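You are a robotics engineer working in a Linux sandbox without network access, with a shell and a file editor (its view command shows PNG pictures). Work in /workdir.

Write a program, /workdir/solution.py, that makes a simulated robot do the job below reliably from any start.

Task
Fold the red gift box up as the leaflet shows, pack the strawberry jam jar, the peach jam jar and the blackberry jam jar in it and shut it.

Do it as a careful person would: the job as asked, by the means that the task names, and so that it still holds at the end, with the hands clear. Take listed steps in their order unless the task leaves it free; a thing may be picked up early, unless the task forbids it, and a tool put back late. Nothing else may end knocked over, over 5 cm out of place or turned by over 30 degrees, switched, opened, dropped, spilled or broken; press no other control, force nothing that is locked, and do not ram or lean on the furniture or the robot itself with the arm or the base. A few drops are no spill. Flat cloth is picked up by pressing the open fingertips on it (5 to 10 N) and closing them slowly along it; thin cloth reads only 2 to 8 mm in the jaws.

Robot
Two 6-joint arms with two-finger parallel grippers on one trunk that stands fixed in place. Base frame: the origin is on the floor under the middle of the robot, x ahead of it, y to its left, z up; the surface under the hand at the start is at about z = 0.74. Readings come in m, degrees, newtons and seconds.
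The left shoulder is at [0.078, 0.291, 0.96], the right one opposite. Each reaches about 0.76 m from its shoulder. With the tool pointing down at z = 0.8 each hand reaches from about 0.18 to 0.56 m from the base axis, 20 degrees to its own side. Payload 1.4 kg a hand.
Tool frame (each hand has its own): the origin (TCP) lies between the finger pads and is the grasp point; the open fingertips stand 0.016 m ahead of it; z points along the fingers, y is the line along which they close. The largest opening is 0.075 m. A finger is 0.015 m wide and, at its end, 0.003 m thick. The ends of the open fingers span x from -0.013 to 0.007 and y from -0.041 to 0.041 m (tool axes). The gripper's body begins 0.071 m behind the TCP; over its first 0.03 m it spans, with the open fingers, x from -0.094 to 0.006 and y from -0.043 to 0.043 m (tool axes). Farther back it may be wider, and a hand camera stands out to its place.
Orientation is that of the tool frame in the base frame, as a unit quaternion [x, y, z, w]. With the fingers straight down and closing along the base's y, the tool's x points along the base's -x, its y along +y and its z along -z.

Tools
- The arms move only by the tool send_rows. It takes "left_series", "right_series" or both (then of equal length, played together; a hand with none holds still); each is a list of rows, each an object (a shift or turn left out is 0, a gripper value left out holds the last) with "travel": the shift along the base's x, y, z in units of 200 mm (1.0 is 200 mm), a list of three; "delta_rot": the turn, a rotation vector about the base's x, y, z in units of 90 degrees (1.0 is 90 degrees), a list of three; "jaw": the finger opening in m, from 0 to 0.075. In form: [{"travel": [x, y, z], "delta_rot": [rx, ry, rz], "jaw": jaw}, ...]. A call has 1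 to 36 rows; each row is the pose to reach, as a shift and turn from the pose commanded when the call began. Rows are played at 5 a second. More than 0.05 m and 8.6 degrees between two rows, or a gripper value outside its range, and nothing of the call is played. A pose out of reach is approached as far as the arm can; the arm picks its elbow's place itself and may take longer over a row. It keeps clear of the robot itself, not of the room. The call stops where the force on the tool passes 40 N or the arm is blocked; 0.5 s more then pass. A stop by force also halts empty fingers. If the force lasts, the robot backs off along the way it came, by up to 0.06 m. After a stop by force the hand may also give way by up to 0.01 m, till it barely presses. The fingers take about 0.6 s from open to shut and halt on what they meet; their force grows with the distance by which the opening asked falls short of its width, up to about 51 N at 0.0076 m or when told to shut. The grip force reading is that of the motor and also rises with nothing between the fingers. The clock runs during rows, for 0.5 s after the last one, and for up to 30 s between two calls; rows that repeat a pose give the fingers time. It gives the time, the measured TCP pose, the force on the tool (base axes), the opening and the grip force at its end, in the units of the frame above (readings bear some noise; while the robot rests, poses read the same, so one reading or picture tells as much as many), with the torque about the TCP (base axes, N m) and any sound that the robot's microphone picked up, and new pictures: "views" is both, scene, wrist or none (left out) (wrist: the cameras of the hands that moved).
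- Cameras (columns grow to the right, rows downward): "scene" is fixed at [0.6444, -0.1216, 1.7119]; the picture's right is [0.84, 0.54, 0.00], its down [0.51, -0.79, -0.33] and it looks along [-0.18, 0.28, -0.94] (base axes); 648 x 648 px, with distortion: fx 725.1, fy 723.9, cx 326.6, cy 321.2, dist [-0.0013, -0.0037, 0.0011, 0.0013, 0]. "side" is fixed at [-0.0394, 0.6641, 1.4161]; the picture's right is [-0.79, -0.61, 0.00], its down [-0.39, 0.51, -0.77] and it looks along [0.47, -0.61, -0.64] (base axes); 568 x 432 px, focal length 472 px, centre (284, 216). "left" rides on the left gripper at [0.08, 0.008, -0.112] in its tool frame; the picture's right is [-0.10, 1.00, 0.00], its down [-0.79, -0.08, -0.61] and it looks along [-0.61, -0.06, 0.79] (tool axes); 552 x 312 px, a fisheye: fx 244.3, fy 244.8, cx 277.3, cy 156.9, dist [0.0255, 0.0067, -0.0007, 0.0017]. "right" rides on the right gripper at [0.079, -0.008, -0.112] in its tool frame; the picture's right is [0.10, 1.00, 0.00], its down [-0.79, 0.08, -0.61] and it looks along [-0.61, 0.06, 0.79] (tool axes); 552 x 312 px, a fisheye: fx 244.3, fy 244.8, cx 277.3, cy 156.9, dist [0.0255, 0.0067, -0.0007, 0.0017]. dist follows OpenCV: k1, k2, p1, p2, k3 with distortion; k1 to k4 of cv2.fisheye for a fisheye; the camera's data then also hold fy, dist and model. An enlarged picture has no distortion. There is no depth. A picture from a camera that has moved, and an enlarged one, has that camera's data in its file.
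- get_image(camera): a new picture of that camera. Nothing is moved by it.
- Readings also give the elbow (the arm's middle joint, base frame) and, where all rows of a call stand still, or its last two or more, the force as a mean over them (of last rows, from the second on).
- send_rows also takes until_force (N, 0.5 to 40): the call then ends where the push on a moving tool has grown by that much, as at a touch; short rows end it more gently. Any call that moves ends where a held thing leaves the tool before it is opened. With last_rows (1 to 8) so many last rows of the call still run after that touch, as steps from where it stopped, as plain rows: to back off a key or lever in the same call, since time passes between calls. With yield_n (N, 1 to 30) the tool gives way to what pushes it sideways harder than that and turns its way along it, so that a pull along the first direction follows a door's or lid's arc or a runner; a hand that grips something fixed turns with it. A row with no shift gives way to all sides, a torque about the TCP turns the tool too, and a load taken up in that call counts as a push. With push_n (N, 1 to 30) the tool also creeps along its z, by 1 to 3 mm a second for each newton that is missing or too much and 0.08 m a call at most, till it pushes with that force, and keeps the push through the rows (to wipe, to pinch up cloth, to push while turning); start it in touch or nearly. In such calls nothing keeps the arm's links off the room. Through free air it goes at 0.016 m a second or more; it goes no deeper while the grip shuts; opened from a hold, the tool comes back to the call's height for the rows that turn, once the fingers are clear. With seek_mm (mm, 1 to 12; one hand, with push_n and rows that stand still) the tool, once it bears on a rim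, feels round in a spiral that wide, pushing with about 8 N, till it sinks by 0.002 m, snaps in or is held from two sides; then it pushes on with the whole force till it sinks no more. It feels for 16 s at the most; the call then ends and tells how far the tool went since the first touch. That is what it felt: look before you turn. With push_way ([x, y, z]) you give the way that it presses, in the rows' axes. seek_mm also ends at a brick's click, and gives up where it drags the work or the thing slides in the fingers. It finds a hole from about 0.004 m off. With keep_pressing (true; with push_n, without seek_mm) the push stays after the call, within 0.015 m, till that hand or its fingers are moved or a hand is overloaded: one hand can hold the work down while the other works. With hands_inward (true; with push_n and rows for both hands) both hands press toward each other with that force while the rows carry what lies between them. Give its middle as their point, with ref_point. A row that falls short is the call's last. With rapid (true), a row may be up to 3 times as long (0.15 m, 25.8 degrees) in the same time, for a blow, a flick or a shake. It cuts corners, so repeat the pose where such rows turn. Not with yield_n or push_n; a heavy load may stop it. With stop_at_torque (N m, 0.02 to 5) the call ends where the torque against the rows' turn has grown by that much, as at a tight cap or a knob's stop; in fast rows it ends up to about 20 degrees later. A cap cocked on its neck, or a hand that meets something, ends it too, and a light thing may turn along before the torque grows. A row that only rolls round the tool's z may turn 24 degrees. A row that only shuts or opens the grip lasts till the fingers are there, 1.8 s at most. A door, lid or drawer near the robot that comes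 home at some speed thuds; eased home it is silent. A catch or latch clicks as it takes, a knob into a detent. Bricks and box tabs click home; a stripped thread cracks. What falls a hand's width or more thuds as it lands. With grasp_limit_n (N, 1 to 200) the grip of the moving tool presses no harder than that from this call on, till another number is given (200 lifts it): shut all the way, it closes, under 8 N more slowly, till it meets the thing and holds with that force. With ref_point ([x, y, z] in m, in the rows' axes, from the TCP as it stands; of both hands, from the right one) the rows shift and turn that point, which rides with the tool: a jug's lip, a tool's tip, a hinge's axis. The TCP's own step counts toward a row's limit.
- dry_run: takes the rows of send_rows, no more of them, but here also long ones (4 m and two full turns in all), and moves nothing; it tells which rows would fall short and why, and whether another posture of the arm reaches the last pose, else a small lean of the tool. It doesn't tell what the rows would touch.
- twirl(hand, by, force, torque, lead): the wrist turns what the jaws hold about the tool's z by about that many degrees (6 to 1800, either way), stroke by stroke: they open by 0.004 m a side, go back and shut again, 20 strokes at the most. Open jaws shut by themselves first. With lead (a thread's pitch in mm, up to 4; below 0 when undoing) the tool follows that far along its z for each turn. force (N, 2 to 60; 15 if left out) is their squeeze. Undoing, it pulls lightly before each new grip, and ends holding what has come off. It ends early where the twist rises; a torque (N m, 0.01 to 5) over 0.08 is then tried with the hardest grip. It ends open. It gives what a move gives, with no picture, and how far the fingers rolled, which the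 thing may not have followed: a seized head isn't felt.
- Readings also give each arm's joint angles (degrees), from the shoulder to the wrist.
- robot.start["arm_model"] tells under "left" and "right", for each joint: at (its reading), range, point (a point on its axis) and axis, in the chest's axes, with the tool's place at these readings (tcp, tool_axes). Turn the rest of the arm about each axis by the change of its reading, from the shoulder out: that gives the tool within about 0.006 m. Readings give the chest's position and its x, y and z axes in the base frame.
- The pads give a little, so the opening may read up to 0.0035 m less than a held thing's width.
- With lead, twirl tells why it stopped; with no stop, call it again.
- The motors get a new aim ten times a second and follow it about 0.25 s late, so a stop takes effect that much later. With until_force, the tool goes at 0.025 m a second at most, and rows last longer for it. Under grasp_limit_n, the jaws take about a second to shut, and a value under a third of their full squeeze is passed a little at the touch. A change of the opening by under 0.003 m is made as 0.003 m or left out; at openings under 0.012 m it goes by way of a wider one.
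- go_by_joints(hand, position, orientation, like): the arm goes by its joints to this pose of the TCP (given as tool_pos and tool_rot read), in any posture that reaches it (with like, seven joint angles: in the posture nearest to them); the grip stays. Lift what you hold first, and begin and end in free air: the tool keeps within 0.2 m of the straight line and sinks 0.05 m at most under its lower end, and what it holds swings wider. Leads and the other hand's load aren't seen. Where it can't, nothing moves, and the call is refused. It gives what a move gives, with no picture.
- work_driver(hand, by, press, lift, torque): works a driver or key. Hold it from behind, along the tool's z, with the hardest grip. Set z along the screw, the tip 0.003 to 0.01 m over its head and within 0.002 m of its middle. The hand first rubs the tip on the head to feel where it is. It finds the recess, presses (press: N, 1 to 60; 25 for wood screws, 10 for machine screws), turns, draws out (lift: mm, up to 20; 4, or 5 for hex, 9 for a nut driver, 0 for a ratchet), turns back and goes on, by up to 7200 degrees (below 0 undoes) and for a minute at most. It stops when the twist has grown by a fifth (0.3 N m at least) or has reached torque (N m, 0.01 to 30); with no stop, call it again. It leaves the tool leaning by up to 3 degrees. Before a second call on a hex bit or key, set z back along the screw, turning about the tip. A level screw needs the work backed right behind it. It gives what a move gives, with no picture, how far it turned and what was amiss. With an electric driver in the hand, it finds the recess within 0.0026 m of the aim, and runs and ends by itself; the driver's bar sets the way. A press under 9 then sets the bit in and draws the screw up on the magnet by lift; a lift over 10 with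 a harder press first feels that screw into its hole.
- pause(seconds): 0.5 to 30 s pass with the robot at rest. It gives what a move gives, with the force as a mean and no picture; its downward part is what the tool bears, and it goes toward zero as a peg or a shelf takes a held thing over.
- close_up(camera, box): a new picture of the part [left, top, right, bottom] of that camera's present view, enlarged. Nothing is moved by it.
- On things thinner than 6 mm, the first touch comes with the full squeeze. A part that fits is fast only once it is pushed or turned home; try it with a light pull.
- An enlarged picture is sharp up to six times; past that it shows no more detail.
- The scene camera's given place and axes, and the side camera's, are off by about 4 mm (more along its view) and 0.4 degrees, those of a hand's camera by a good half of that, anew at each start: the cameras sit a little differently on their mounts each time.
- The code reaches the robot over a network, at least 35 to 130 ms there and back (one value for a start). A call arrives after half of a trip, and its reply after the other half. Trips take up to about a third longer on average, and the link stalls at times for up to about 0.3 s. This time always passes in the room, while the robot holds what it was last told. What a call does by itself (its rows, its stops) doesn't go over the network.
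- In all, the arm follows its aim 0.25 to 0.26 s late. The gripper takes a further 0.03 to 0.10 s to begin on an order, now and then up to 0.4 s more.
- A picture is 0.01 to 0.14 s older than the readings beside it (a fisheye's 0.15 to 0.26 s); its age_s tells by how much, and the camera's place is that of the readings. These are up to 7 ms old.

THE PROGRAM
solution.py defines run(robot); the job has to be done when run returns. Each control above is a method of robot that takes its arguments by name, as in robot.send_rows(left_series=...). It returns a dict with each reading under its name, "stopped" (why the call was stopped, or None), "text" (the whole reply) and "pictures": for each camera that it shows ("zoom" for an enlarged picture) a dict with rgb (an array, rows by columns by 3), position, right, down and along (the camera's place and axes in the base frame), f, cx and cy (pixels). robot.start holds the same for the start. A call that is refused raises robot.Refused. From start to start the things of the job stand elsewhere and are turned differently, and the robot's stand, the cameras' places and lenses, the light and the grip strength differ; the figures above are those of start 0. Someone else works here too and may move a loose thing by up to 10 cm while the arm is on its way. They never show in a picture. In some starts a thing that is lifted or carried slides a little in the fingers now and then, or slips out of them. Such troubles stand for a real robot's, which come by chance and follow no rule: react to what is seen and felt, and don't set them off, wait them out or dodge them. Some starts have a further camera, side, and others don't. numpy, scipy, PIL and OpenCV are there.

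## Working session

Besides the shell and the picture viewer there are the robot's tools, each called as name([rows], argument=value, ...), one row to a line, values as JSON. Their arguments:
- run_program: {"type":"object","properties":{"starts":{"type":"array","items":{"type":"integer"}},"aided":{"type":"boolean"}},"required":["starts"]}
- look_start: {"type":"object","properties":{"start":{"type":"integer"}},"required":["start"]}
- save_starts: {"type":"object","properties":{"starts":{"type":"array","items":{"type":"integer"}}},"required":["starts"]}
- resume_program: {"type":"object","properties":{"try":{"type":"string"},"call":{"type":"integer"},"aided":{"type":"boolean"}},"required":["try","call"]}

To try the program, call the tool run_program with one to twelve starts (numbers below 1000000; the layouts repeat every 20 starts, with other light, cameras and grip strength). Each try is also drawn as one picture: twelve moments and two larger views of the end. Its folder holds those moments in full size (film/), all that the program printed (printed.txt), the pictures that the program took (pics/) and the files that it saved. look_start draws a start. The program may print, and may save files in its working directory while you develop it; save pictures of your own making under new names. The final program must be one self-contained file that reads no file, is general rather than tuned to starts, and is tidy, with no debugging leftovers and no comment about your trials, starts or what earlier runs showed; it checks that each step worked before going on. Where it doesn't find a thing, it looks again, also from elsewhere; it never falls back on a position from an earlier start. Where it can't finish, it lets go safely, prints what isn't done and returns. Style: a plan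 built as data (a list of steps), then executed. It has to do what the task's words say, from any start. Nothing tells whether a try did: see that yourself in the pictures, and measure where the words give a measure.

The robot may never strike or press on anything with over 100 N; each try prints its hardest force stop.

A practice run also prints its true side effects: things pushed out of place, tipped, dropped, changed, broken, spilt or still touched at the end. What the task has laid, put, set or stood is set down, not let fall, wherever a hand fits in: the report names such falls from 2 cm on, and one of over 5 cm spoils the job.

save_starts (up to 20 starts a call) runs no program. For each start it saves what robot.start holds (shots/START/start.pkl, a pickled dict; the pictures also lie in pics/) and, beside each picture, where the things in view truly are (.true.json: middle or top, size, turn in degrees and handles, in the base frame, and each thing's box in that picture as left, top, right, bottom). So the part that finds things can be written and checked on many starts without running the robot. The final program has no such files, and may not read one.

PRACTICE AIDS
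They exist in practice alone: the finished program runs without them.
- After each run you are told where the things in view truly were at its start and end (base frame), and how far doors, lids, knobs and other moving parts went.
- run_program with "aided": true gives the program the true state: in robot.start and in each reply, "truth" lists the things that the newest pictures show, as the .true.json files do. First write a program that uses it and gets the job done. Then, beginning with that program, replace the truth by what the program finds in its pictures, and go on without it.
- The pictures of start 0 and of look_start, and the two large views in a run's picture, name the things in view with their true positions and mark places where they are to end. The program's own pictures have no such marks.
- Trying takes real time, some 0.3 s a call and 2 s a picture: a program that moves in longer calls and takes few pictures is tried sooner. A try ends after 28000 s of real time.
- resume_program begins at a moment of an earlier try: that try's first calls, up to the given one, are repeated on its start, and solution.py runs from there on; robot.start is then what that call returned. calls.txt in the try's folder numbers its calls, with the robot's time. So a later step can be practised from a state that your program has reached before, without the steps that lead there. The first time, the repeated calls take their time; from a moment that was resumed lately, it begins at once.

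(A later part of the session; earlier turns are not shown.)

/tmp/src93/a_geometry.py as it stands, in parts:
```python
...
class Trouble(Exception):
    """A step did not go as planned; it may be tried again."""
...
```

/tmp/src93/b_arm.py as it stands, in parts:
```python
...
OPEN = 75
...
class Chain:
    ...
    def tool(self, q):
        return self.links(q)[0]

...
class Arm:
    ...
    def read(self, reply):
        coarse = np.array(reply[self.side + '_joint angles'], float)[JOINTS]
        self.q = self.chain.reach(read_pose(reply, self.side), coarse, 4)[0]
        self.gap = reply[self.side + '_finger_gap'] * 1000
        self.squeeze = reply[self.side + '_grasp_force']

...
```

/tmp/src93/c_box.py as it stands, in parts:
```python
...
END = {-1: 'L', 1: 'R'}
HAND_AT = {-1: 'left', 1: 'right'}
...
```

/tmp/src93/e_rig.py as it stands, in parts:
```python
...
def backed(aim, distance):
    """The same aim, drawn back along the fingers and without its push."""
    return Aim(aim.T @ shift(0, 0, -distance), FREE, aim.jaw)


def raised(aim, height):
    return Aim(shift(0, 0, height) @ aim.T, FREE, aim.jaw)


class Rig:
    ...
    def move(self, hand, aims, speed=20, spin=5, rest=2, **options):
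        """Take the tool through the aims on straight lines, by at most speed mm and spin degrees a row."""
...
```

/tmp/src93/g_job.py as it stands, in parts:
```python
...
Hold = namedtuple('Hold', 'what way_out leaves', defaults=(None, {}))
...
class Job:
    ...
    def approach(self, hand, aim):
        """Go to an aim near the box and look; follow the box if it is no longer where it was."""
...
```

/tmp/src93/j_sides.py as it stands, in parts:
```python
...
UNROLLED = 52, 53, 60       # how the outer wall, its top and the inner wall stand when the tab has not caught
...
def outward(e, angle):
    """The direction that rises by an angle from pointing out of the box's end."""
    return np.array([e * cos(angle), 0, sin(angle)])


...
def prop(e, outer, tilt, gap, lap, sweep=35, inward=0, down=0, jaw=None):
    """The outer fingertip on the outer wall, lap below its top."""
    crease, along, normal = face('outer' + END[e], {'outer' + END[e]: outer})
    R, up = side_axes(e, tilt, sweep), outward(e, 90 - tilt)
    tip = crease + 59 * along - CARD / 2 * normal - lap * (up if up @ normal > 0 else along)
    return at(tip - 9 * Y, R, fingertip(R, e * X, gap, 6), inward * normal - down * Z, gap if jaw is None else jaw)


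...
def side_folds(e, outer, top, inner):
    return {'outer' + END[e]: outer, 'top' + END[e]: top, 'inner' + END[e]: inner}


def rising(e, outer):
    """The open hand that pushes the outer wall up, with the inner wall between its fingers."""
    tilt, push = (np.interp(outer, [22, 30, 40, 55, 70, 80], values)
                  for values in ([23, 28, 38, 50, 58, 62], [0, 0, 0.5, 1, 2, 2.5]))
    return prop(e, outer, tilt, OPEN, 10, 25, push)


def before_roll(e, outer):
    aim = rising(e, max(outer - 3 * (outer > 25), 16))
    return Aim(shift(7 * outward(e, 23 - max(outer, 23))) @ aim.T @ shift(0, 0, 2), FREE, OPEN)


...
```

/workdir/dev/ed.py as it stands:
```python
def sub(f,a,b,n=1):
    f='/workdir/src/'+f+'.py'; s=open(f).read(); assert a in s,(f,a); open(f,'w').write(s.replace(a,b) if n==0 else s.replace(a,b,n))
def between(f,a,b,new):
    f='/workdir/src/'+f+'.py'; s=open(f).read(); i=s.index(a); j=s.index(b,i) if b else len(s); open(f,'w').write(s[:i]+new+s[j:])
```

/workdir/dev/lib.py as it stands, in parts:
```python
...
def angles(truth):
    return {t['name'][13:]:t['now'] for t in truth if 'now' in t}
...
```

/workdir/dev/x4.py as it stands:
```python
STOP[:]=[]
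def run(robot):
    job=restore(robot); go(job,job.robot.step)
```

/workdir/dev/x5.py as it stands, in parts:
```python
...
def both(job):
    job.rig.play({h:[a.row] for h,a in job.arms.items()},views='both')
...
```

View /tmp/v.png

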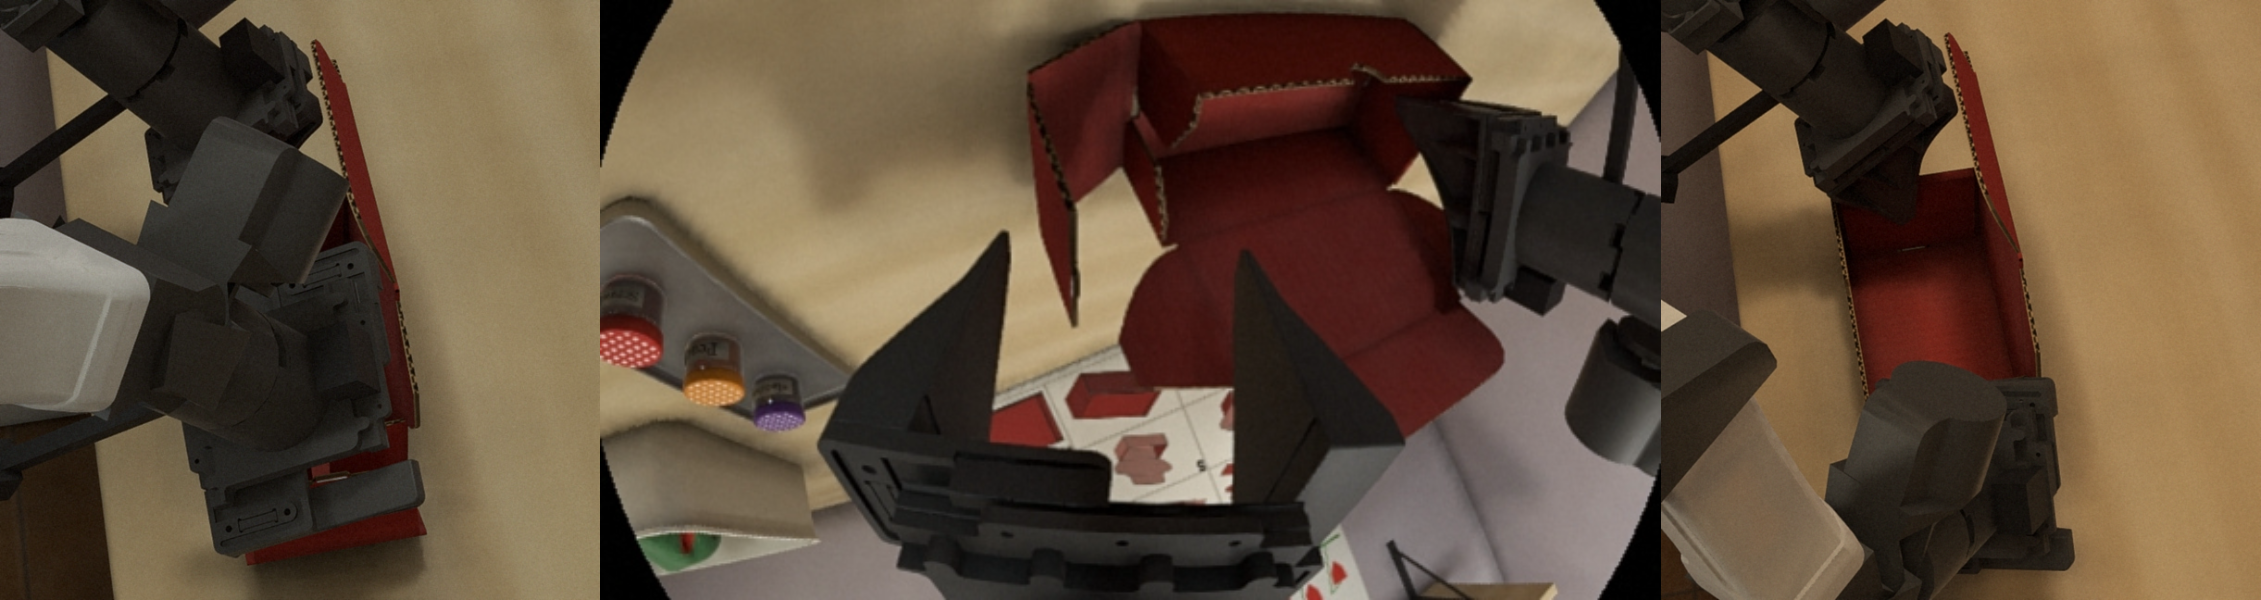

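```bash
cd /workdir; python3 - <<'E'
import glob,re
for f in sorted(glob.glob('runs/09[23]_start*/log.txt'))+sorted(glob.glob('runs/089_start*/log.txt')):
    L=open(f).read().split('\n'); out=[]
    for k,l in enumerate(L):
        if l.startswith('## 5 roll'):
            R=[x for x in L[k:k+45] if 'build_side/roll_side' in x][:2]
            if len(R)==2:
                m=re.search(r'([lr])\((.*?)\) e\((.*?)\)',R[1]); e=[float(v) for v in m[3].split(',')]; s=1 if m[1]=='r' else -1
                o=re.search(r'outer[LR]=(\d+)',R[1])
                out.append(f"{m[1]} ({m[2]}) lag {(s*e[0]-e[2])*.707:.1f} o={o and o[1]}")
    print(f[5:17],' | '.join(out))
E
grep -c "TROUBLE\|UNFIN" runs/093*/log.txt; grep "TROUBLE\|UNFIN" runs/093*/log.txt | grep -v start202 | cut -c1-250
```

```text
092_start20/ l (-76,-3,84) lag -1.4 o=90 | r (82,-5,80) lag 4.2 o=83
092_start22/ l (-78,-5,85) lag -2.1 o=89 | r (80,-5,83) lag 1.4 o=86
092_start26/ l (-78,-4,83) lag 0.0 o=90 | r (81,-2,83) lag 2.1 o=81
092_start27/ l (-80,-6,84) lag 0.0 o=88 | r (81,-5,82) lag 2.8 o=82
092_start28/ l (-77,-3,87) lag -4.2 o=90 | r (82,-4,82) lag 3.5 o=81
092_start30/ l (-77,-4,85) lag -2.1 o=90 | r (81,-4,81) lag 2.8 o=83
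092_start31/ 
092_start32/ l (-78,-7,83) lag 0.0 o=88 | r (81,-3,80) lag 4.2 o=81
092_start33/ l (-77,-3,85) lag -1.4 o=88 | r (79,-1,82) lag 2.1 o=84
092_start36/ l (-78,-3,84) lag 0.0 o=89 | r (80,-4,82) lag 2.8 o=82
092_start37/ l (-77,-4,84) lag -1.4 o=89 | r (81,-5,81) lag 4.2 o=82
092_start38/ l (-79,-5,82) lag 1.4 o=88 | r (79,-3,83) lag 0.7 o=84
093_start200 l (-79,-4,84) lag 0.0 o=87 | r (80,-6,81) lag 4.2 o=83
093_start201 l (-77,-3,85) lag -1.4 o=90 | r (80,-6,81) lag 2.8 o=84
093_start202 l (-81,-6,82) lag 2.1 o=84 | r (90,-6,75) lag 12.7 o=68 | r (82,-5,77) lag 7.8 o=82 | r (79,-5,83) lag 0.7 o=88 | r (79,-4,81) lag 2.1 o=87
093_start203 l (-76,-4,85) lag -1.4 o=90 | r (82,-4,81) lag 3.5 o=83
093_start204 l (-80,-4,84) lag 0.0 o=88 | r (79,-5,82) lag 2.1 o=84
093_start205 l (-78,-4,86) lag -2.1 o=89 | r (83,-5,82) lag 4.2 o=80
093_start206 l (-78,-4,84) lag -1.4 o=90 | r (79,-2,83) lag 1.4 o=86
093_start207 l (-77,-5,85) lag -2.8 o=90 | r (79,-4,83) lag 1.4 o=84
093_start208 l (-77,-5,84) lag -0.7 o=90 | r (81,-4,82) lag 2.8 o=82
093_start209 l (-78,-3,84) lag -0.7 o=88 | r (81,-6,83) lag 1.4 o=84
093_start210 l (-79,-6,83) lag -0.7 o=90 | r (79,-5,81) lag 2.8 o=85
093_start211 l (-78,-3,87) lag -3.5 o=90 | r (79,-4,82) lag 2.1 o=83
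089_start21/ l (-79,-4,83) lag 0.7 o=87 | r (80,-3,82) lag 2.1 o=84
089_start23/ l (-77,-4,85) lag -1.4 o=89 | r (80,-2,81) lag 2.8 o=83
089_start24/ l (-78,-3,84) lag -1.4 o=90 | r (81,-6,80) lag 4.2 o=83
089_start25/ l (-79,-5,86) lag -1.4 o=88 | r (79,-4,81) lag 2.1 o=84
089_start26/ 
089_start28/ 
089_start29/ l (-77,-4,85) lag -2.1 o=90 | r (80,-4,83) lag 1.4 o=84
089_start32/ l (-77,-6,85) lag -2.8 o=89 | l (-76,-6,88) lag -4.2 o=90 | r (82,-2,81) lag 2.1 o=82
089_start34/ l (-80,-5,85) lag -0.0 o=88 | r (78,-4,82) lag 1.4 o=86
089_start35/ l (-78,-4,84) lag -2.1 o=90 | r (80,-4,82) lag 2.8 o=83
089_start38/ l (-78,-5,81) lag 2.1 o=88 | r (80,-4,83) lag 1.4 o=84
089_start39/ l (-78,-3,86) lag -3.5 o=90 | r (79,-5,82) lag 3.5 o=84
runs/093_start200/log.txt:0
runs/093_start201/log.txt:1
runs/093_start202/log.txt:17
runs/093_start203/log.txt:0
runs/093_start204/log.txt:1
runs/093_start205/log.txt:0
runs/093_start206/log.txt:0
runs/093_start207/log.txt:0
runs/093_start208/log.txt:0
runs/093_start209/log.txt:0
runs/093_start210/log.txt:0
runs/093_start211/log.txt:0
runs/093_start201/log.txt:UNFINISHED {'front': 78, 'tuck': 0}
runs/093_start204/log.txt:UNFINISHED {'front': 90, 'tuck': 16, 'back': 88, 'lid': 5, 'innerR': 96, 'innerL': 96, 'back earR': 90, 'front earR': 90, 'outerR': 90, 'topR': 84, 'back earL': 90, 'front earL': 90, 'outerL': 92, 'topL': 84}
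```

```bash
cd /workdir; cat src/k_pack.py; cat src/e_rig.py
```

```text
# ---------------------------------------------------------------- the jars

Taken = namedtuple('Taken', 'name tilt grasp')
SLOTS = {'strawberry': 46, 'peach': 0, 'blackberry': -46}
JAR_WEIGHT = np.array([0, 0, 1.0, 0, 0, 0])
JAR_GRIP = np.array([-6, 0, 8.0])       # the point of the tool that goes 5 mm under the middle of a jar's lid


def on_jar(top, toward, tilt, jaw, roll=0):
    return at(top - 5 * Z, rot(toward, roll) @ lean(toward, tilt, -toward), JAR_GRIP, jaw=jaw)


def into_box(x, y, tilt, jaw=None):
    """The way down to a place in the box.  The hand leans to the front, so as to pass under the tuck flap."""
    return [on_jar(np.array([x, side, CARD + JAR_HEIGHT + up]), -X, tilt, jaw, -7)
            for side, up in ((-40, 80), (-10, 70), (-8, 38), (y - 3, 18), (y, 0))]


def is_packed(job, name):
    """Whether a jar stands about in its slot, clear of where the wings and the tuck flap will go."""
    if name not in job.packed:
        return False
    x, y, _ = job.packed[name]
    return abs(x - SLOTS[name]) < 14 and abs(x) < 55.5 and -16 < y < 20


def is_taken(job, name):
    return is_packed(job, name) or bool(job.jar) and job.jar.name == name and job.arms['right'].gap > 30


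def way_to_jar(job, name, top):
    """The tilt, and the aims down to a jar, that leave the right hand most room both there and in the box."""
    def way(azimuth, tilt, roll):
        return [raised(on_jar(top, heading(azimuth), tilt, 58, roll), up) for up in (55, 8, 0)]

    def worth(azimuth, tilt, roll):
        room = min(job.ease('right', [raised(aim, 9) for aim in way(azimuth, tilt, roll)[:2]]), setting[tilt], 14)
        return room - 0.1 * abs(tilt - 20) - 0.02 * abs(azimuth - 50) - 0.5 * abs(roll)
    slot, (x, y, _) = SLOTS[name], apply(inv(job.B), top)
    setting = {tilt: job.ease('right', [placed(job.B, aim) for aim in into_box(slot, 0, tilt)[::4]])
               for tilt in range(15, 36 if slot == 0 else 31, 5)}
    if abs(x) < 82 and abs(y) < 45:
        tilt = 30 if x < -20 else 20
        return tilt, [placed(job.B, aim) for aim in into_box(x, np.clip(y, -6, 4), tilt, 54)]
    choice = max(product(range(-60, 151, 15), setting, (0, 10)), key=lambda choice: worth(*choice))
    return choice[1], way(*choice)


def take_jar(job, name):
    """Go to where a jar was seen, look again from there, take it by its lid and lift it."""
    hand = 'right'
    arm, job.jar = job.arms[hand], None
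    arm.cargo = arm.cargo[:0]
    job.let_go(hand)
    for _ in range(4):
        if name not in job.packed and name not in job.room.jars:
            job.look_for_jar(name)
        top = job.forget_jar(name)
        tilt, way = way_to_jar(job, name, top)
        job.note_jar(name, top)
        job.travel(hand, way[0])
        job.forget_jar(name)
        seen = find_lid(job.view(hand), name, top, 120)
        if seen is not None:
            job.note_jar(name, seen)
            if norm(seen - top) < 9:
                break
    else:
        raise Trouble(f'the {name} jam jar does not stay put')
    way = [placed(shift(0.7 * (seen - top)), aim) for aim in way]
    job.rig.move(hand, way[1:], speed=12)
    job.rig.settle(hand)
    job.forget_jar(name)
    job.pinch(hand, 30, 36, 45)
    job.jar = Taken(name, tilt, way[-1]._replace(jaw=None))
    arm.cargo = apply(inv(arm.now), [seen + JAR_WIDTH / 2 * heading(angle) - depth * Z
                                     for angle in range(0, 360, 30) for depth in (0, JAR_HEIGHT)])
    job.rig.move(hand, [Aim(aim.T, JAR_WEIGHT) for aim in way[-2::-1]], speed=15, rest=0)


def drop_off(job, way):
    """Let go of a jar that stands, and go back the way that led down."""
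    arm, job.jar = job.arms['right'], None
    arm.cargo = arm.cargo[:0]
    job.rig.grip('right', 47.5)
    job.rig.move('right', [raised(Aim(arm.now), 16), *way[-3::-1]], speed=14)


def set_jar(job, name):
    """Stand the jar that is in the fingers in its slot, and see that it is there."""
    hand, tilt = 'right', job.jar.tilt
    x = max(min([SLOTS[name], *(top[0] - 45 for top in job.packed.values() if top[0] > SLOTS[name])]), -49)
    way = into_box(x, 0, tilt)
    job.park('left')
    job.approach(hand, way[0])
    aside = [Aim(aim.T, JAR_WEIGHT) for aim in into_box(x - 4 * bool(job.packed), 0, tilt)]
    job.move(hand, aside[:3], speed=12)
    expect(job.arms[hand].gap > 30, f'the {name} jam jar slipped out of the fingers')
    job.move(hand, [aside[3], placed(shift(0, 0, 6), aside[4]), raised(way[4], 1)], speed=6)
    drop_off(job, [placed(job.B, aim) for aim in way])
    job.look()
    view = job.view(hand)
    for other in {name, *job.packed}:
        top = find_lid(view, other, apply(job.B, (0, 0, CARD + JAR_HEIGHT)), 75)
        if top is not None:
            job.note_jar(other, top)
    expect(name in job.packed, f'the {name} jam jar is not seen in the box')


def put_back(job):
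    """Stand a jar that is still in the fingers where it was taken from."""
    if job.jar and job.arms['right'].gap > 30:
        way = [raised(job.jar.grasp, up) for up in (60, 8, -3)]
        job.travel('right', way[0])
        job.rig.move('right', way[1:], speed=8)
        drop_off(job, way)


# ---------------------------------------------------------------- the lid

EDGES = {-1: Pinch('tuck', -72, 30, lean(X, 58, -X)), 1: Pinch('tuck', 74, 24, lean(-X, 90, X))}


def lid_shape(lid, tuck):
    return {'back': 90, 'lid': lid, 'tuck': tuck}


def hold_tuck(job, e):
    """Pinch the tuck flap from one side, and hold the lid steady and the box down by it."""
    hand = HAND_AT[e]
    if job.holding(hand) != 'tuck':
        EDGES[e].take(job, hand)
        job.move(hand, [EDGES[e].aim(job.angles, 6)], grasp_limit_n=200)


def on_wing(e, angles, wing, gap, push=0, reach=33):
    """The front fingertip on a wing's outside, reach from its crease; the other finger is behind the lid."""
    T = frames({**angles, 'wing' + END[e]: wing})['wing' + END[e]]
    R = rot(X, slope_of('lid', angles) - 90) @ lean(-e * X, 60, e * X)
    point = fingertip(R, -Y, gap + np.interp(wing, [40, 140], [7, 0]), -6)
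    return at(apply(T, (e * (79.4 + reach), 156.4, 0)), R, point, push * T[:3, 2], gap)


def before_wing(e, angles):
    start = angles.get('wing' + END[e], 0)
    return on_wing(e, angles, start - 20, 46) if start > 20 else placed(shift(0, 15, 0), on_wing(e, angles, 0, 46))


def fold_wing(job, e):
    """Sweep a wing right over, so that it springs back square, while the other hand holds the lid."""
    hand, name = HAND_AT[e], 'wing' + END[e]
    hold_tuck(job, -e)
    job.approach(hand, backed(before_wing(e, job.angles), 45))
    job.move(hand, [before_wing(e, job.angles)], rest=0)
    start, job.angles[name] = job.angles.get(name, 0), 93
    job.move(hand, [on_wing(e, job.angles, wing, np.interp(wing, [90, 120, 160], [46, 36, 17]),
                            np.interp(wing, [0, 60, 100, 130], [0, 2, 2, 0]))
                    for wing in range(0, 161, 20) if wing > start - 20], speed=7)
    way_out = [on_wing(e, job.angles, wing, gap) for wing, gap in ((160, 20), (130, 38), (100, 48), (70, 48))]
    job.holds[hand] = Hold('wing', [*way_out, backed(way_out[-1], 50)])
    job.move(hand, [on_wing(e, job.angles, 172, 7)._replace(jaw=0)], speed=9, rest=3, grasp_limit_n=12)
    job.let_go(hand)


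def lid_axes(roll):
    return rot(X, roll) @ lean(X, 35, -X)


def wedged(lid, tuck, roll, down=0, back=0, slack=0, reach=38):
    """The front fingertip on the tuck flap's outside, reach from its crease, and the back one on the lid's."""
    F, R = frames(lid_shape(lid, tuck)), lid_axes(roll)
    spot, normal = apply(F['tuck'], (0, 194.6 + reach, 0)), F['lid'][:3, 2]
    gap = (apply(F['lid'], (0, 194.6, 0)) - spot) @ normal / (rot(X, roll) @ Y @ normal) + slack
    return at(spot, R, fingertip(R, -Y, gap, 6), back * Y - down * Z, gap)


def on_lid(lid, roll, gap, down=0, reach=36):
    """The back fingertip on the lid, reach from its end."""
    R = lid_axes(roll)
    spot = apply(frames(lid_shape(lid, 0))['lid'], (0, 194.6 - reach, 0))
    return at(spot, R, fingertip(R, Y, gap, 6), -down * Z, gap)


def bend_tuck(job):
    """Turn the tuck flap square by its edge; keep hold of it."""
    hand, edge, end = 'right', EDGES[1], np.array([10, 98])
    hold_tuck(job, 1)
    start = np.array([job.angles['lid'], job.angles['tuck']])
    job.angles.update(lid_shape(*end))
    free = edge.aim(job.angles, off=-5, jaw=14)
    job.holds[hand] = Hold('tuck', [free, backed(free, 45)], {'tuck': 50})
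    job.move(hand, [edge.aim(lid_shape(*shape), 5) for shape in np.linspace(start, end, 12)], spin=4)
    expect(job.arms[hand].gap > 1.2, 'the tuck flap slipped out of the fingers')


def shut_lid(job):
    """Take lid and tuck flap as a wedge, swing them down until the flap is behind the front wall, and press home."""
    def over(**how):
        return wedged(job.angles['lid'], job.angles['tuck'], -12, **how)
    hand = 'left'
    bend_tuck(job)
    job.approach(hand, raised(backed(over(slack=22), 20), 25))
    job.holds[hand] = Hold('nothing')
    job.move(hand, [raised(over(slack=22), 8)], speed=10)
    job.rig.settle(hand)
    job.move(hand, [over(slack=22, down=2), over(down=5)], speed=5)
    job.let_go('right')
    job.angles.update(lid_shape(25, 70))
    for aims in ([wedged(16, 110, -10, 6.5), wedged(24, 121, -4, 7), wedged(32, 129, 3, 7, 0.5)],
                 [wedged(44, 129, 15, 5.5, 1), wedged(55, 129, 27, 5, 1.2), wedged(62, 122, 26, 5, 1.2, reach=36)],
                 [on_lid(70, 12, 50, 5), on_lid(78, 0, 56, 7)],
                 [on_lid(89, -8, 56, 10), on_lid(89, -18, 56, 8)]):
        job.move(hand, aims, speed=4, spin=3)
        expect(norm(apply(job.tool(hand), TIP) - apply(aims[-1].T, TIP)) < 18, 'something is in the way of the lid')
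    job.move(hand, [on_lid(89, -18, 28, 8)], speed=4, rest=0)
    press_home(job)


def press_home(job):
    """Press on the lid's front edge, lift the hand, and see from the box's end whether the lid stays shut."""
    hand = 'left'
    job.holds[hand] = Hold('nothing')
    job.move(hand, [on_lid(90, 0, 28, 8), on_lid(90, 3, 28, 14)], speed=4, rest=4)
    expect(job.arms[hand].gap < 32, 'the lid is caught between the fingers')
    job.holds[hand] = Hold('nothing', [on_lid(90, 0, 28), raised(on_lid(90, 0, 28), 90)], lid_shape(90, 89))
    job.seen.update(lid=55, tuck=50)
    stand_by(job, -1)
    job.look()


def press_lid(job):
    """Press a lid whose flap is in but that stands ajar."""
    job.approach('left', raised(on_lid(job.angles['lid'], -10, 28), 50))
    job.move('left', [on_lid(job.angles['lid'], -10, 28), on_lid(89, -5, 28, 9)], speed=6, rest=0)
    press_home(job)


def is_tucked(job):
    return job.angles['lid'] > 60 and job.angles['lid'] + job.angles['tuck'] > 158


def is_shut(job):
    return job.angles['lid'] > 84


def finish(job):
    """Take the hands away, and see that the box stands shut."""
    for hand in HANDS:
        job.let_go(hand)
    for hand in HANDS:
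        job.park(hand)
    job.look()
# ---------------------------------------------------------------- moving

Aim = namedtuple('Aim', 'T push jaw', defaults=(FREE, None))


def lean(toward, tilt, camera):
    """Tool axes: the fingers point down, tilted toward a level direction; the camera's side is given."""
    x = unit([camera[0], camera[1], 0])
    return rot(np.cross(unit([toward[0], toward[1], 0]), Z), tilt) @ np.c_[x, np.cross(-Z, x), -Z]


def at(place, R, point=TIP, force=None, jaw=None):
    """The aim that puts a point of the tool at a place, pushing there with a force."""
    push = FREE if force is None else np.r_[force, np.cross(R @ point, force) / 1000]
    return Aim(pose(R, place - R @ point), push, jaw)


def fingertip(R, toward, gap, corner=0):
    """The end of the pad of the finger that lies toward a direction."""
    return TIP + [corner, np.sign(R[:, 1] @ toward) * gap / 2, 0]


def placed(B, aim):
    return Aim(B @ aim.T, (aim.push.reshape(2, 3) @ B[:3, :3].T).ravel(), aim.jaw)


def backed(aim, distance):
    """The same aim, drawn back along the fingers and without its push."""
    return Aim(aim.T @ shift(0, 0, -distance), FREE, aim.jaw)


def raised(aim, height):
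    return Aim(shift(0, 0, height) @ aim.T, FREE, aim.jaw)


class Rig:
    """Both arms, and the calls that move them."""

    def __init__(self, robot):
        self.robot = robot
        self.arms = {side: Arm(robot.start, side) for side in HANDS}
        self.clicks = 0
        self.adrift = set()     # the hands whose commanded pose is known only roughly

    def move(self, hand, aims, speed=20, spin=5, rest=2, **options):
        """Take the tool through the aims on straight lines, by at most speed mm and spin degrees a row."""
        arm, rows = self.arms[hand], []
        last, row = Aim(arm.aim, arm.row.push, arm.row.jaw), arm.row
        for aim in aims:
            aim = aim._replace(jaw=last.jaw if aim.jaw is None else aim.jaw)
            distance, angle = apart(last.T, aim.T)
            count = int(np.ceil(max(distance / speed, angle / spin, norm((aim.push - last.push)[:3]) / 2.5,
                                    abs(aim.jaw - last.jaw) / max(speed, 5), 0.1)))
            steps = np.arange(1, count + 1.0)
            if rest and aim.T is aims[-1].T and distance > 8 * count:
                steps = np.insert(steps, -1, count - 0.25)
            for t in steps / count:
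                push = last.push + t * (aim.push - last.push)
                q = arm.solve(blend(last.T, aim.T, t), row.q, row.way, push)
                way = np.clip(row.way + (q - row.q) / 0.12, -1, 1)
                jaw = last.jaw + t * (aim.jaw - last.jaw)
                row = arm.make_row(q, way, push, jaw if aim.jaw or jaw > LEAST_SHUT else 0)
                rows.append(row)
            last = aim
        return self.play({hand: rows + [row] * rest}, **options)

    def swing(self, routes, jaw=None, rest=2, **options):
        """Take free arms through postures, joint by joint; the fingers go to jaw at the end."""
        plans = {}
        for hand, route in routes.items():
            arm = self.arms[hand]
            if hand in self.adrift:
                self.anchor(hand)
            arm.bias, row, plans[hand] = np.zeros(6), arm.row, []
            for goal in route:
                for q in np.linspace(row.q, goal, int(abs(goal - row.q).max() / 6.5) + 2)[1:]:
                    way = np.clip(row.way + (q - row.q) / 0.12, -1, 1)
                    row = arm.make_row(q, way, FREE, row.jaw)
                    plans[hand].append(row)
                plans[hand].append(row)
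            plans[hand].append(row if jaw is None else row._replace(jaw=jaw))
        count = max(map(len, plans.values())) + rest - 2
        return self.play({hand: rows + rows[-1:] * (count - len(rows)) for hand, rows in plans.items()}, **options)

    def grip(self, hand, jaw, force=200, rows=4):
        """Move the fingers alone; gives the opening at which they end."""
        arm = self.arms[hand]
        self.play({hand: [arm.row._replace(jaw=jaw)] * rows}, grasp_limit_n=force)
        return arm.gap

    def settle(self, hand, tolerance=2.5, limit=1):
        """Nudge an arm until its fingertips are where they are aimed, by at most limit degrees a joint."""
        arm = self.arms[hand]
        for _ in range(3):
            if norm(apply(arm.now, TIP) - apply(arm.aim, TIP)) < tolerance:
                break
            row, miss = arm.row, arm.row.q - arm.q
            off = abs(miss) > 0.2
            arm.bias = np.clip(arm.bias + (miss - 0.15 * np.sign(miss)) * (off & (miss * row.way > 0)), -limit, limit)
            self.play({hand: [arm.make_row(row.q, np.where(off, np.sign(miss), row.way), row.push, row.jaw)] * 2})

    def anchor(self, hand):
        """Rows count from the pose last commanded, which a stop leaves unknown: command a known one."""
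        arm = self.arms[hand]
        T, like = arm.row.command, np.zeros(7)
        like[JOINTS] = arm.q
        try:
            arm.read(self.robot.go_by_joints(hand=hand, position=list(T[:3, 3] / 1000), like=list(like),
                                             orientation=list(Rotation.from_matrix(T[:3, :3]).as_quat())))
            self.adrift.discard(hand)
        except self.robot.Refused:
            pass

    def play(self, plans, slips=3, **options):
        """Send the hands' rows, in as many calls as it takes; go on after a stop for card shifting in the fingers."""
        queue, commands = [], {hand: self.arms[hand].row.command for hand in plans}
        for rows in zip(*plans.values()):
            rows = dict(zip(plans, rows))
            count = int(max(max(np.divide(apart(commands[h], rows[h].command), (46, 8.2))) for h in rows)) + 1
            queue += [{h: row._replace(command=blend(commands[h], row.command, k / count)) for h, row in rows.items()}
                      for k in range(1, count + 1)]
            commands = {h: row.command for h, row in rows.items()}
        while queue:
            batch = queue[:36]
            series = {hand + '_series': [self.order(hand, rows[hand]) for rows in batch] for hand in plans}
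            reply = self.robot.send_rows(**series, **options)
            for arm in self.arms.values():
                arm.read(reply)
            for hand, row in batch[-1].items():
                self.arms[hand].row = row
            self.clicks += 'click' in str(reply.get('heard'))
            stop = reply['stopped'] or next((key for key in reply if 'out of reach' in key), None)
            if not stop:
                queue = queue[36:]
                continue
            for hand in HANDS if reply['stopped'] else plans:
                arm = self.arms[hand]
                before, arm.row = arm.row, Row(read_pose(reply, hand), arm.q, np.zeros(6), FREE, arm.row.jaw)
                self.adrift.add(hand)
                if not reply['stopped']:
                    self.anchor(hand)
                elif hand not in plans and before.push.any() and slips:
                    self.play({hand: [before] * 2}, 0)
            if 'left the tool' not in stop or not slips:
                raise (Trouble if reply['stopped'] else Cramped)(stop)
            done = int(''.join(filter(str.isdigit, stop.split('row')[-1][:4])) or 1)
            rest = queue[min(done, len(batch)) - 1:]
            return self.play({hand: [rows[hand] for rows in rest] for hand in plans}, slips - 1, **options)

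    def order(self, hand, row):
        start = self.arms[hand].row.command
        return {'travel': list((row.command[:3, 3] - start[:3, 3]) / 200),
                'delta_rot': list(turn_of(row.command[:3, :3] @ start[:3, :3].T) / 90),
                'jaw': float(row.jaw) / 1000}
```

```bash
cd /workdir; cat dev/ed.py; cat dev/mk.sh dev/from.sh dev/dry.sh; cat src/x2*.py 2>/dev/null | head; ls dev src; python3 - <<'E'
exec(open('/workdir/dev/ed.py').read())
between('j_sides','def rising(e, outer):','def before_roll','''def rising(e, outer, higher=0):
    """The open hand that pushes the outer wall up, with the inner wall between its fingers.

    Two thirds of the way up, the inner wall jams between the fingers unless the outer one is pushed near its top.
    """
    tilt, push, lap = (np.interp(outer, [22, 30, 40, 55, 70, 80, 88], values) for values in (
        [23, 28, 38, 50, 58, 62, 62], [0, 0, 0.5, 1, 2, 2.5, 2.5], [10, 10, 9, 7, 7, 8.5, 10]))
    return prop(e, outer, tilt, OPEN, lap - higher * (40 < outer < 85), 25, push)


''')
E
sed -n 36,56p src/j_sides.py
```

```text
def sub(f,a,b,n=1):
    f='/workdir/src/'+f+'.py'; s=open(f).read(); assert a in s,(f,a); open(f,'w').write(s.replace(a,b) if n==0 else s.replace(a,b,n))
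def between(f,a,b,new):
    f='/workdir/src/'+f+'.py'; s=open(f).read(); i=s.index(a); j=s.index(b,i) if b else len(s); open(f,'w').write(s[:i]+new+s[j:])
cd /workdir; cat src/[a-y]_*.py dev/aid.py dev/$1.py > solution.py
# usage: from.sh ["STOP list"]  -> builds a solution that resumes where the mark was made
cd /workdir; cat > dev/x4.py <<F
STOP[:]=[$1]
def run(robot):
    job=restore(robot); go(job,job.robot.step)
F
sh dev/mk.sh x4
cd /workdir; for s in "$@"; do (mkdir -p /tmp/d$s; sed "s#os.chdir('/tmp')#os.chdir('/tmp/d$s')#;s#/tmp/dry.pkl#/tmp/d$s/dry.pkl#" dev/dry3.py > /tmp/d$s/d.py; S=$s python3 /tmp/d$s/d.py 2>&1 | tail -6 | sed "s/^/$s: /") & done; wait
dev:
aid.py
aid_old.py
an
arm.py
box.py
c1.py
c_box_old.py
cal10.pkl
conv.py
d_vision_old.py
dist.py
dry.py
dry.sh
dry2.py
dry3.py
e1.py
e10.py
e11.py
e12.py
e13.py
e14.py
e15.py
e16.py
e17.py
e18.py
e19.py
e2.py
e20.py
e21.py
e22.py
e23.py
e24.py
e25.py
e26.py
e27.py
e28.py
e29.py
e3.py
e30.py
e31.py
e32.py
e33.py
e4.py
e5.py
e6.py
e7.py
e8.py
e9.py
ease.py
ed.py
from.sh
head.py
lib.py
log.sh
looks.py
mk.sh
mock.py
mock2.py
mont.py
old2
ortho.png
pre.py
prim.py
push.py
st.py
state
t_cal.py
t_cal2.py
t_cal3.py
t_cal4.py
t_find.py
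t_fing.py
t_fing2.py
t_fing3.py
t_lid.py
t_look.py
t_looks.py
t_places.py
t_push.py
t_room.py
t_room2.py
x1.py
x2.py
x3.py
x4.py
x5.py
x6.py

src:
a_geometry.py
b_arm.py
c_box.py
d_vision.py
e_rig.py
f_room.py
g_job.py
h_survey.py
i_walls.py
j_sides.py
k_pack.py
y_plan.py
    R, up = side_axes(e, tilt, sweep), outward(e, 90 - tilt)
    tip = crease + 59 * along - CARD / 2 * normal - lap * (up if up @ normal > 0 else along)
    return at(tip - 9 * Y, R, fingertip(R, e * X, gap, 6), inward * normal - down * Z, gap if jaw is None else jaw)


def on_side(e, down=0, rock=0):
    """The rolled side wall in the fingers, which may be rocked inward."""
    return prop(e, 90 + rock, -rock, 9, 36, down=down, jaw=0)


def side_folds(e, outer, top, inner):
    return {'outer' + END[e]: outer, 'top' + END[e]: top, 'inner' + END[e]: inner}


def rising(e, outer, higher=0):
    """The open hand that pushes the outer wall up, with the inner wall between its fingers.

    Two thirds of the way up, the inner wall jams between the fingers unless the outer one is pushed near its top.
    """
    tilt, push, lap = (np.interp(outer, [22, 30, 40, 55, 70, 80, 88], values) for values in (
        [23, 28, 38, 50, 58, 62, 62], [0, 0, 0.5, 1, 2, 2.5, 2.5], [10, 10, 9, 7, 7, 8.5, 10]))
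```

```bash
cd /workdir; python3 - <<'E'
exec(open('/workdir/dev/ed.py').read())
between('j_sides','def roll_side(job, e):','    for tilt, gap, lap, sweep, inward, down in','''def raise_outer(job, e):
    """Push the outer wall upright.  If the hand lags, the inner wall has jammed: go back and push higher up."""
    hand, outer = HAND_AT[e], job.angles['outer' + END[e]]
    job.holds[hand] = Hold('nothing')
    job.move(hand, [backed(before_roll(e, outer), 40), before_roll(e, outer)], speed=12, rest=0)
    for higher in (0, 2.5, 4.5):
        way = [rising(e, angle, higher) for angle in (22, 30, 40, 55, 70, 80, 88) if angle > outer - 8]
        job.move(hand, way, speed=8)
        if (job.tool(hand) - way[-1].T)[:3, 3] @ outward(e, -45) < 9:
            return
        job.move(hand, way[-2::-1], speed=8)
    raise Trouble('the inner wall jams between the fingers')


def roll_side(job, e):
    """Raise the outer wall and roll the inner one over the ears; keep hold of both."""
    hand, unrolled = HAND_AT[e], prop(e, 52, 10, OPEN, 8)
    job.approach(hand, raised(backed(before_roll(e, job.angles['outer' + END[e]]), 45), 35))
    raise_outer(job, e)
    job.holds[hand] = Hold('side', [prop(e, 85, 5, 40, 25), unrolled, backed(unrolled, 70)], side_folds(e, *UNROLLED))
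''')
E
sed -n 78,112p src/j_sides.py; sh dev/from.sh "6"; grep -n MARK runs/093_start202/log.txt | sed -n 14,20p; ls dev/state | grep "n654.7"
```

```text
    job.angles.update(side_folds(e, 21, 50, 18))
    job.move(hand, lifting, speed=10)
    job.move(hand, [scoop(e, 45, 35, 35, 30), deep_pinch(e, 42, 50, 60, 21, 3), deep_pinch(e, 42, 50, 60, off=2),
                    deep_pinch(e, 42, 48, 8, off=1)], speed=8)
    job.rig.settle(hand, 2)
    job.move(hand, [deep_pinch(e, 42, 46, 0)], rest=0)
    job.pinch(hand, 200)
    job.move(hand, [deep_pinch(e, outer, slope, 0, down=down) for outer, slope, down in
                    ((33, 65, 0.5), (20, 82, 1), (8, 95, 1.5), (2, 101, 1.5), (0, 105, 1.5))], speed=6, spin=4)
    job.move(hand, [deep_pinch(e, 30, 92, 0), prop(e, 28, 5, 30, 3, 23)], speed=8)
    job.move(hand, [backed(prop(e, 28, 5, 30, 3, 23), 85)], rest=0)


def raise_outer(job, e):
    """Push the outer wall upright.  If the hand lags, the inner wall has jammed: go back and push higher up."""
    hand, outer = HAND_AT[e], job.angles['outer' + END[e]]
    job.holds[hand] = Hold('nothing')
    job.move(hand, [backed(before_roll(e, outer), 40), before_roll(e, outer)], speed=12, rest=0)
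    for higher in (0, 2.5, 4.5):
        way = [rising(e, angle, higher) for angle in (22, 30, 40, 55, 70, 80, 88) if angle > outer - 8]
        job.move(hand, way, speed=8)
        if (job.tool(hand) - way[-1].T)[:3, 3] @ outward(e, -45) < 9:
            return
        job.move(hand, way[-2::-1], speed=8)
    raise Trouble('the inner wall jams between the fingers')


def roll_side(job, e):
    """Raise the outer wall and roll the inner one over the ears; keep hold of both."""
    hand, unrolled = HAND_AT[e], prop(e, 52, 10, OPEN, 8)
    job.approach(hand, raised(backed(before_roll(e, job.angles['outer' + END[e]]), 45), 35))
    raise_outer(job, e)
    job.holds[hand] = Hold('side', [prop(e, 85, 5, 40, 25), unrolled, backed(unrolled, 70)], side_folds(e, *UNROLLED))
    for tilt, gap, lap, sweep, inward, down in ((60, 46, 15, 28, 2.5, 2), (25, 46, 18, 35, 1.5, 2), (10, 43, 20, 37, 1, 1.5),
                                                (0, 30, 28, 36, 0, 1), (0, 20, 33, 35, 0, 0)):
190:MARK  282 511.5
204:MARK  299 547.6
212:MARK  308 565.4
228:MARK  325 598.5
260:MARK  357 654.7
274:MARK  373 684.0
318:MARK  418 763.7
n654.7_418.pkl
```

```bash
cd /workdir; python3 - <<'E'
exec(open('/workdir/dev/ed.py').read())
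sub('j_sides',"hand, outer = HAND_AT[e], job.angles['outer' + END[e]]\n    job.holds[hand] = Hold('nothing')","hand, outer = HAND_AT[e], min(job.angles['outer' + END[e]], 80)\n    job.holds[hand] = Hold('nothing')")
E
sh dev/from.sh "6"
```

```text
(no output)
```

resume_program(try="093_start202", call=357, aided=true)

```text
start 202: the program ran to its end; ended at 718 s after 37 calls; force stops 0; side effects: none; picture: runs/094_start202/film.png
truly, at the start (base frame, m): red gift box middle [0.44, 0.172, 0.741], turned -67.0 degrees; strawberry jam jar middle [0.418, -0.182, 0.761], turned -86.0 degrees; red gift box inside top [0.444, 0.174, 0.743], turned -67.0 degrees; peach jam jar middle [0.493, -0.178, 0.761], turned -86.0 degrees; blackberry jam jar middle [0.568, -0.173, 0.761], turned -86.0 degrees; red gift box front wall middle [0.371, 0.143, 0.741], turned to 0.0 degrees (shut 90.0, open 0.0); red gift box left front ear middle [0.33, 0.243, 0.741], turned to -0.0 degrees (shut 90.0, open 0.0); red gift box left outer wall middle [0.393, 0.283, 0.741], turned to -0.0 degrees (shut 90.0, open 0.0); red gift box left wall top middle [0.381, 0.313, 0.741], turned to -0.0 degrees (shut 90.0, open 0.0); red gift box left inner wall middle [0.368, 0.342, 0.741], turned to -0.0 degrees (shut 90.0, open 0.0); red gift box right front ear middle [0.414, 0.045, 0.741], turned to -0.0 degrees (shut 90.0, open 0.0); red gift box left back ear middle [0.466, 0.3, 0.741], turned to 0.0 degrees (shut 90.0, open 0.0); red gift box back wall middle [0.51, 0.202, 0.741], turned to -0.0 degrees (shut 90.0, open 0.0); red gift box right outer wall middle [0.487, 0.062, 0.741], turned to -0.0 degrees (shut 90.0, open 0.0); red gift box right wall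 top middle [0.5, 0.032, 0.741], turned to -0.0 degrees (shut 90.0, open 0.0); red gift box right back ear middle [0.55, 0.102, 0.741], turned to 0.0 degrees (shut 90.0, open 0.0)
truly, at the end (base frame, m): red gift box middle [0.396, 0.108, 0.741], turned -89.0 degrees; strawberry jam jar middle [0.418, -0.182, 0.761], turned -86.0 degrees; red gift box inside top [0.4, 0.108, 0.743], turned -89.0 degrees; peach jam jar middle [0.493, -0.178, 0.761], turned -86.0 degrees; blackberry jam jar middle [0.568, -0.173, 0.761], turned -86.0 degrees; red gift box right wall top middle [0.398, 0.02, 0.8], turned to 81.5 degrees (shut 90.0, open 0.0); red gift box right front ear middle [0.371, 0.02, 0.769], turned to 89.4 degrees (shut 90.0, open 0.0); red gift box right inner wall middle [0.398, 0.024, 0.772], turned to 97.7 degrees (shut 90.0, open 0.0); red gift box right outer wall middle [0.398, 0.017, 0.771], turned to 89.6 degrees (shut 90.0, open 0.0); red gift box right back ear middle [0.424, 0.021, 0.769], turned to 89.4 degrees (shut 90.0, open 0.0); red gift box right lid wing middle [0.444, 0.009, 0.844], turned to 0.5 degrees (shut 90.0, open 0.0); red gift box front wall middle [0.349, 0.107, 0.77], turned to 89.3 degrees (shut 90.0, open 0.0); red gift box lid middle [0.442, 0.109, 0.844], turned to 2.2 degrees (shut 90.0, open 0.0); red gift box back wall middle [0.442, 0.109, 0.771], turned to 89.3 degrees (shut 90.0, open 0.0); red gift box tuck flap middle [0.431, 0.109, 0.913], turned to 19.6 degrees (shut 90.0, open 0.0); red gift box left wall top middle [0.394, 0.196, 0.8], turned to 83.7 degrees (shut 90.0, open 0.0)
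truly, parts that move: red gift box front wall turns from 90 (shut) to 0 (open) degrees: 0 at the start, 0 to 151.6 on the way, 89.3 at the end; red gift box left front ear turns from 90 (shut) to 0 (open) degrees: -0 at the start, -34.6 to 172 on the way, 89.4 at the end; red gift box left outer wall turns from 90 (shut) to 0 (open) degrees: -0 at the start, -0.2 to 90.7 on the way, 89.5 at the end; red gift box left wall top turns from 90 (shut) to 0 (open) degrees: -0 at the start, -1.3 to 97.2 on the way, 83.7 at the end; red gift box left inner wall turns from 90 (shut) to 0 (open) degrees: -0 at the start, -0 to 111.2 on the way, 95.6 at the end; red gift box right front ear turns from 90 (shut) to 0 (open) degrees: -0 at the start, -34.6 to 172 on the way, 89.4 at the end; red gift box left back ear turns from 90 (shut) to 0 (open) degrees: 0 at the start, -1.2 to 167.7 on the way, 89.4 at the end; red gift box back wall turns from 90 (shut) to 0 (open) degrees: -0 at the start, -0.1 to 138.9 on the way, 89.3 at the end
```

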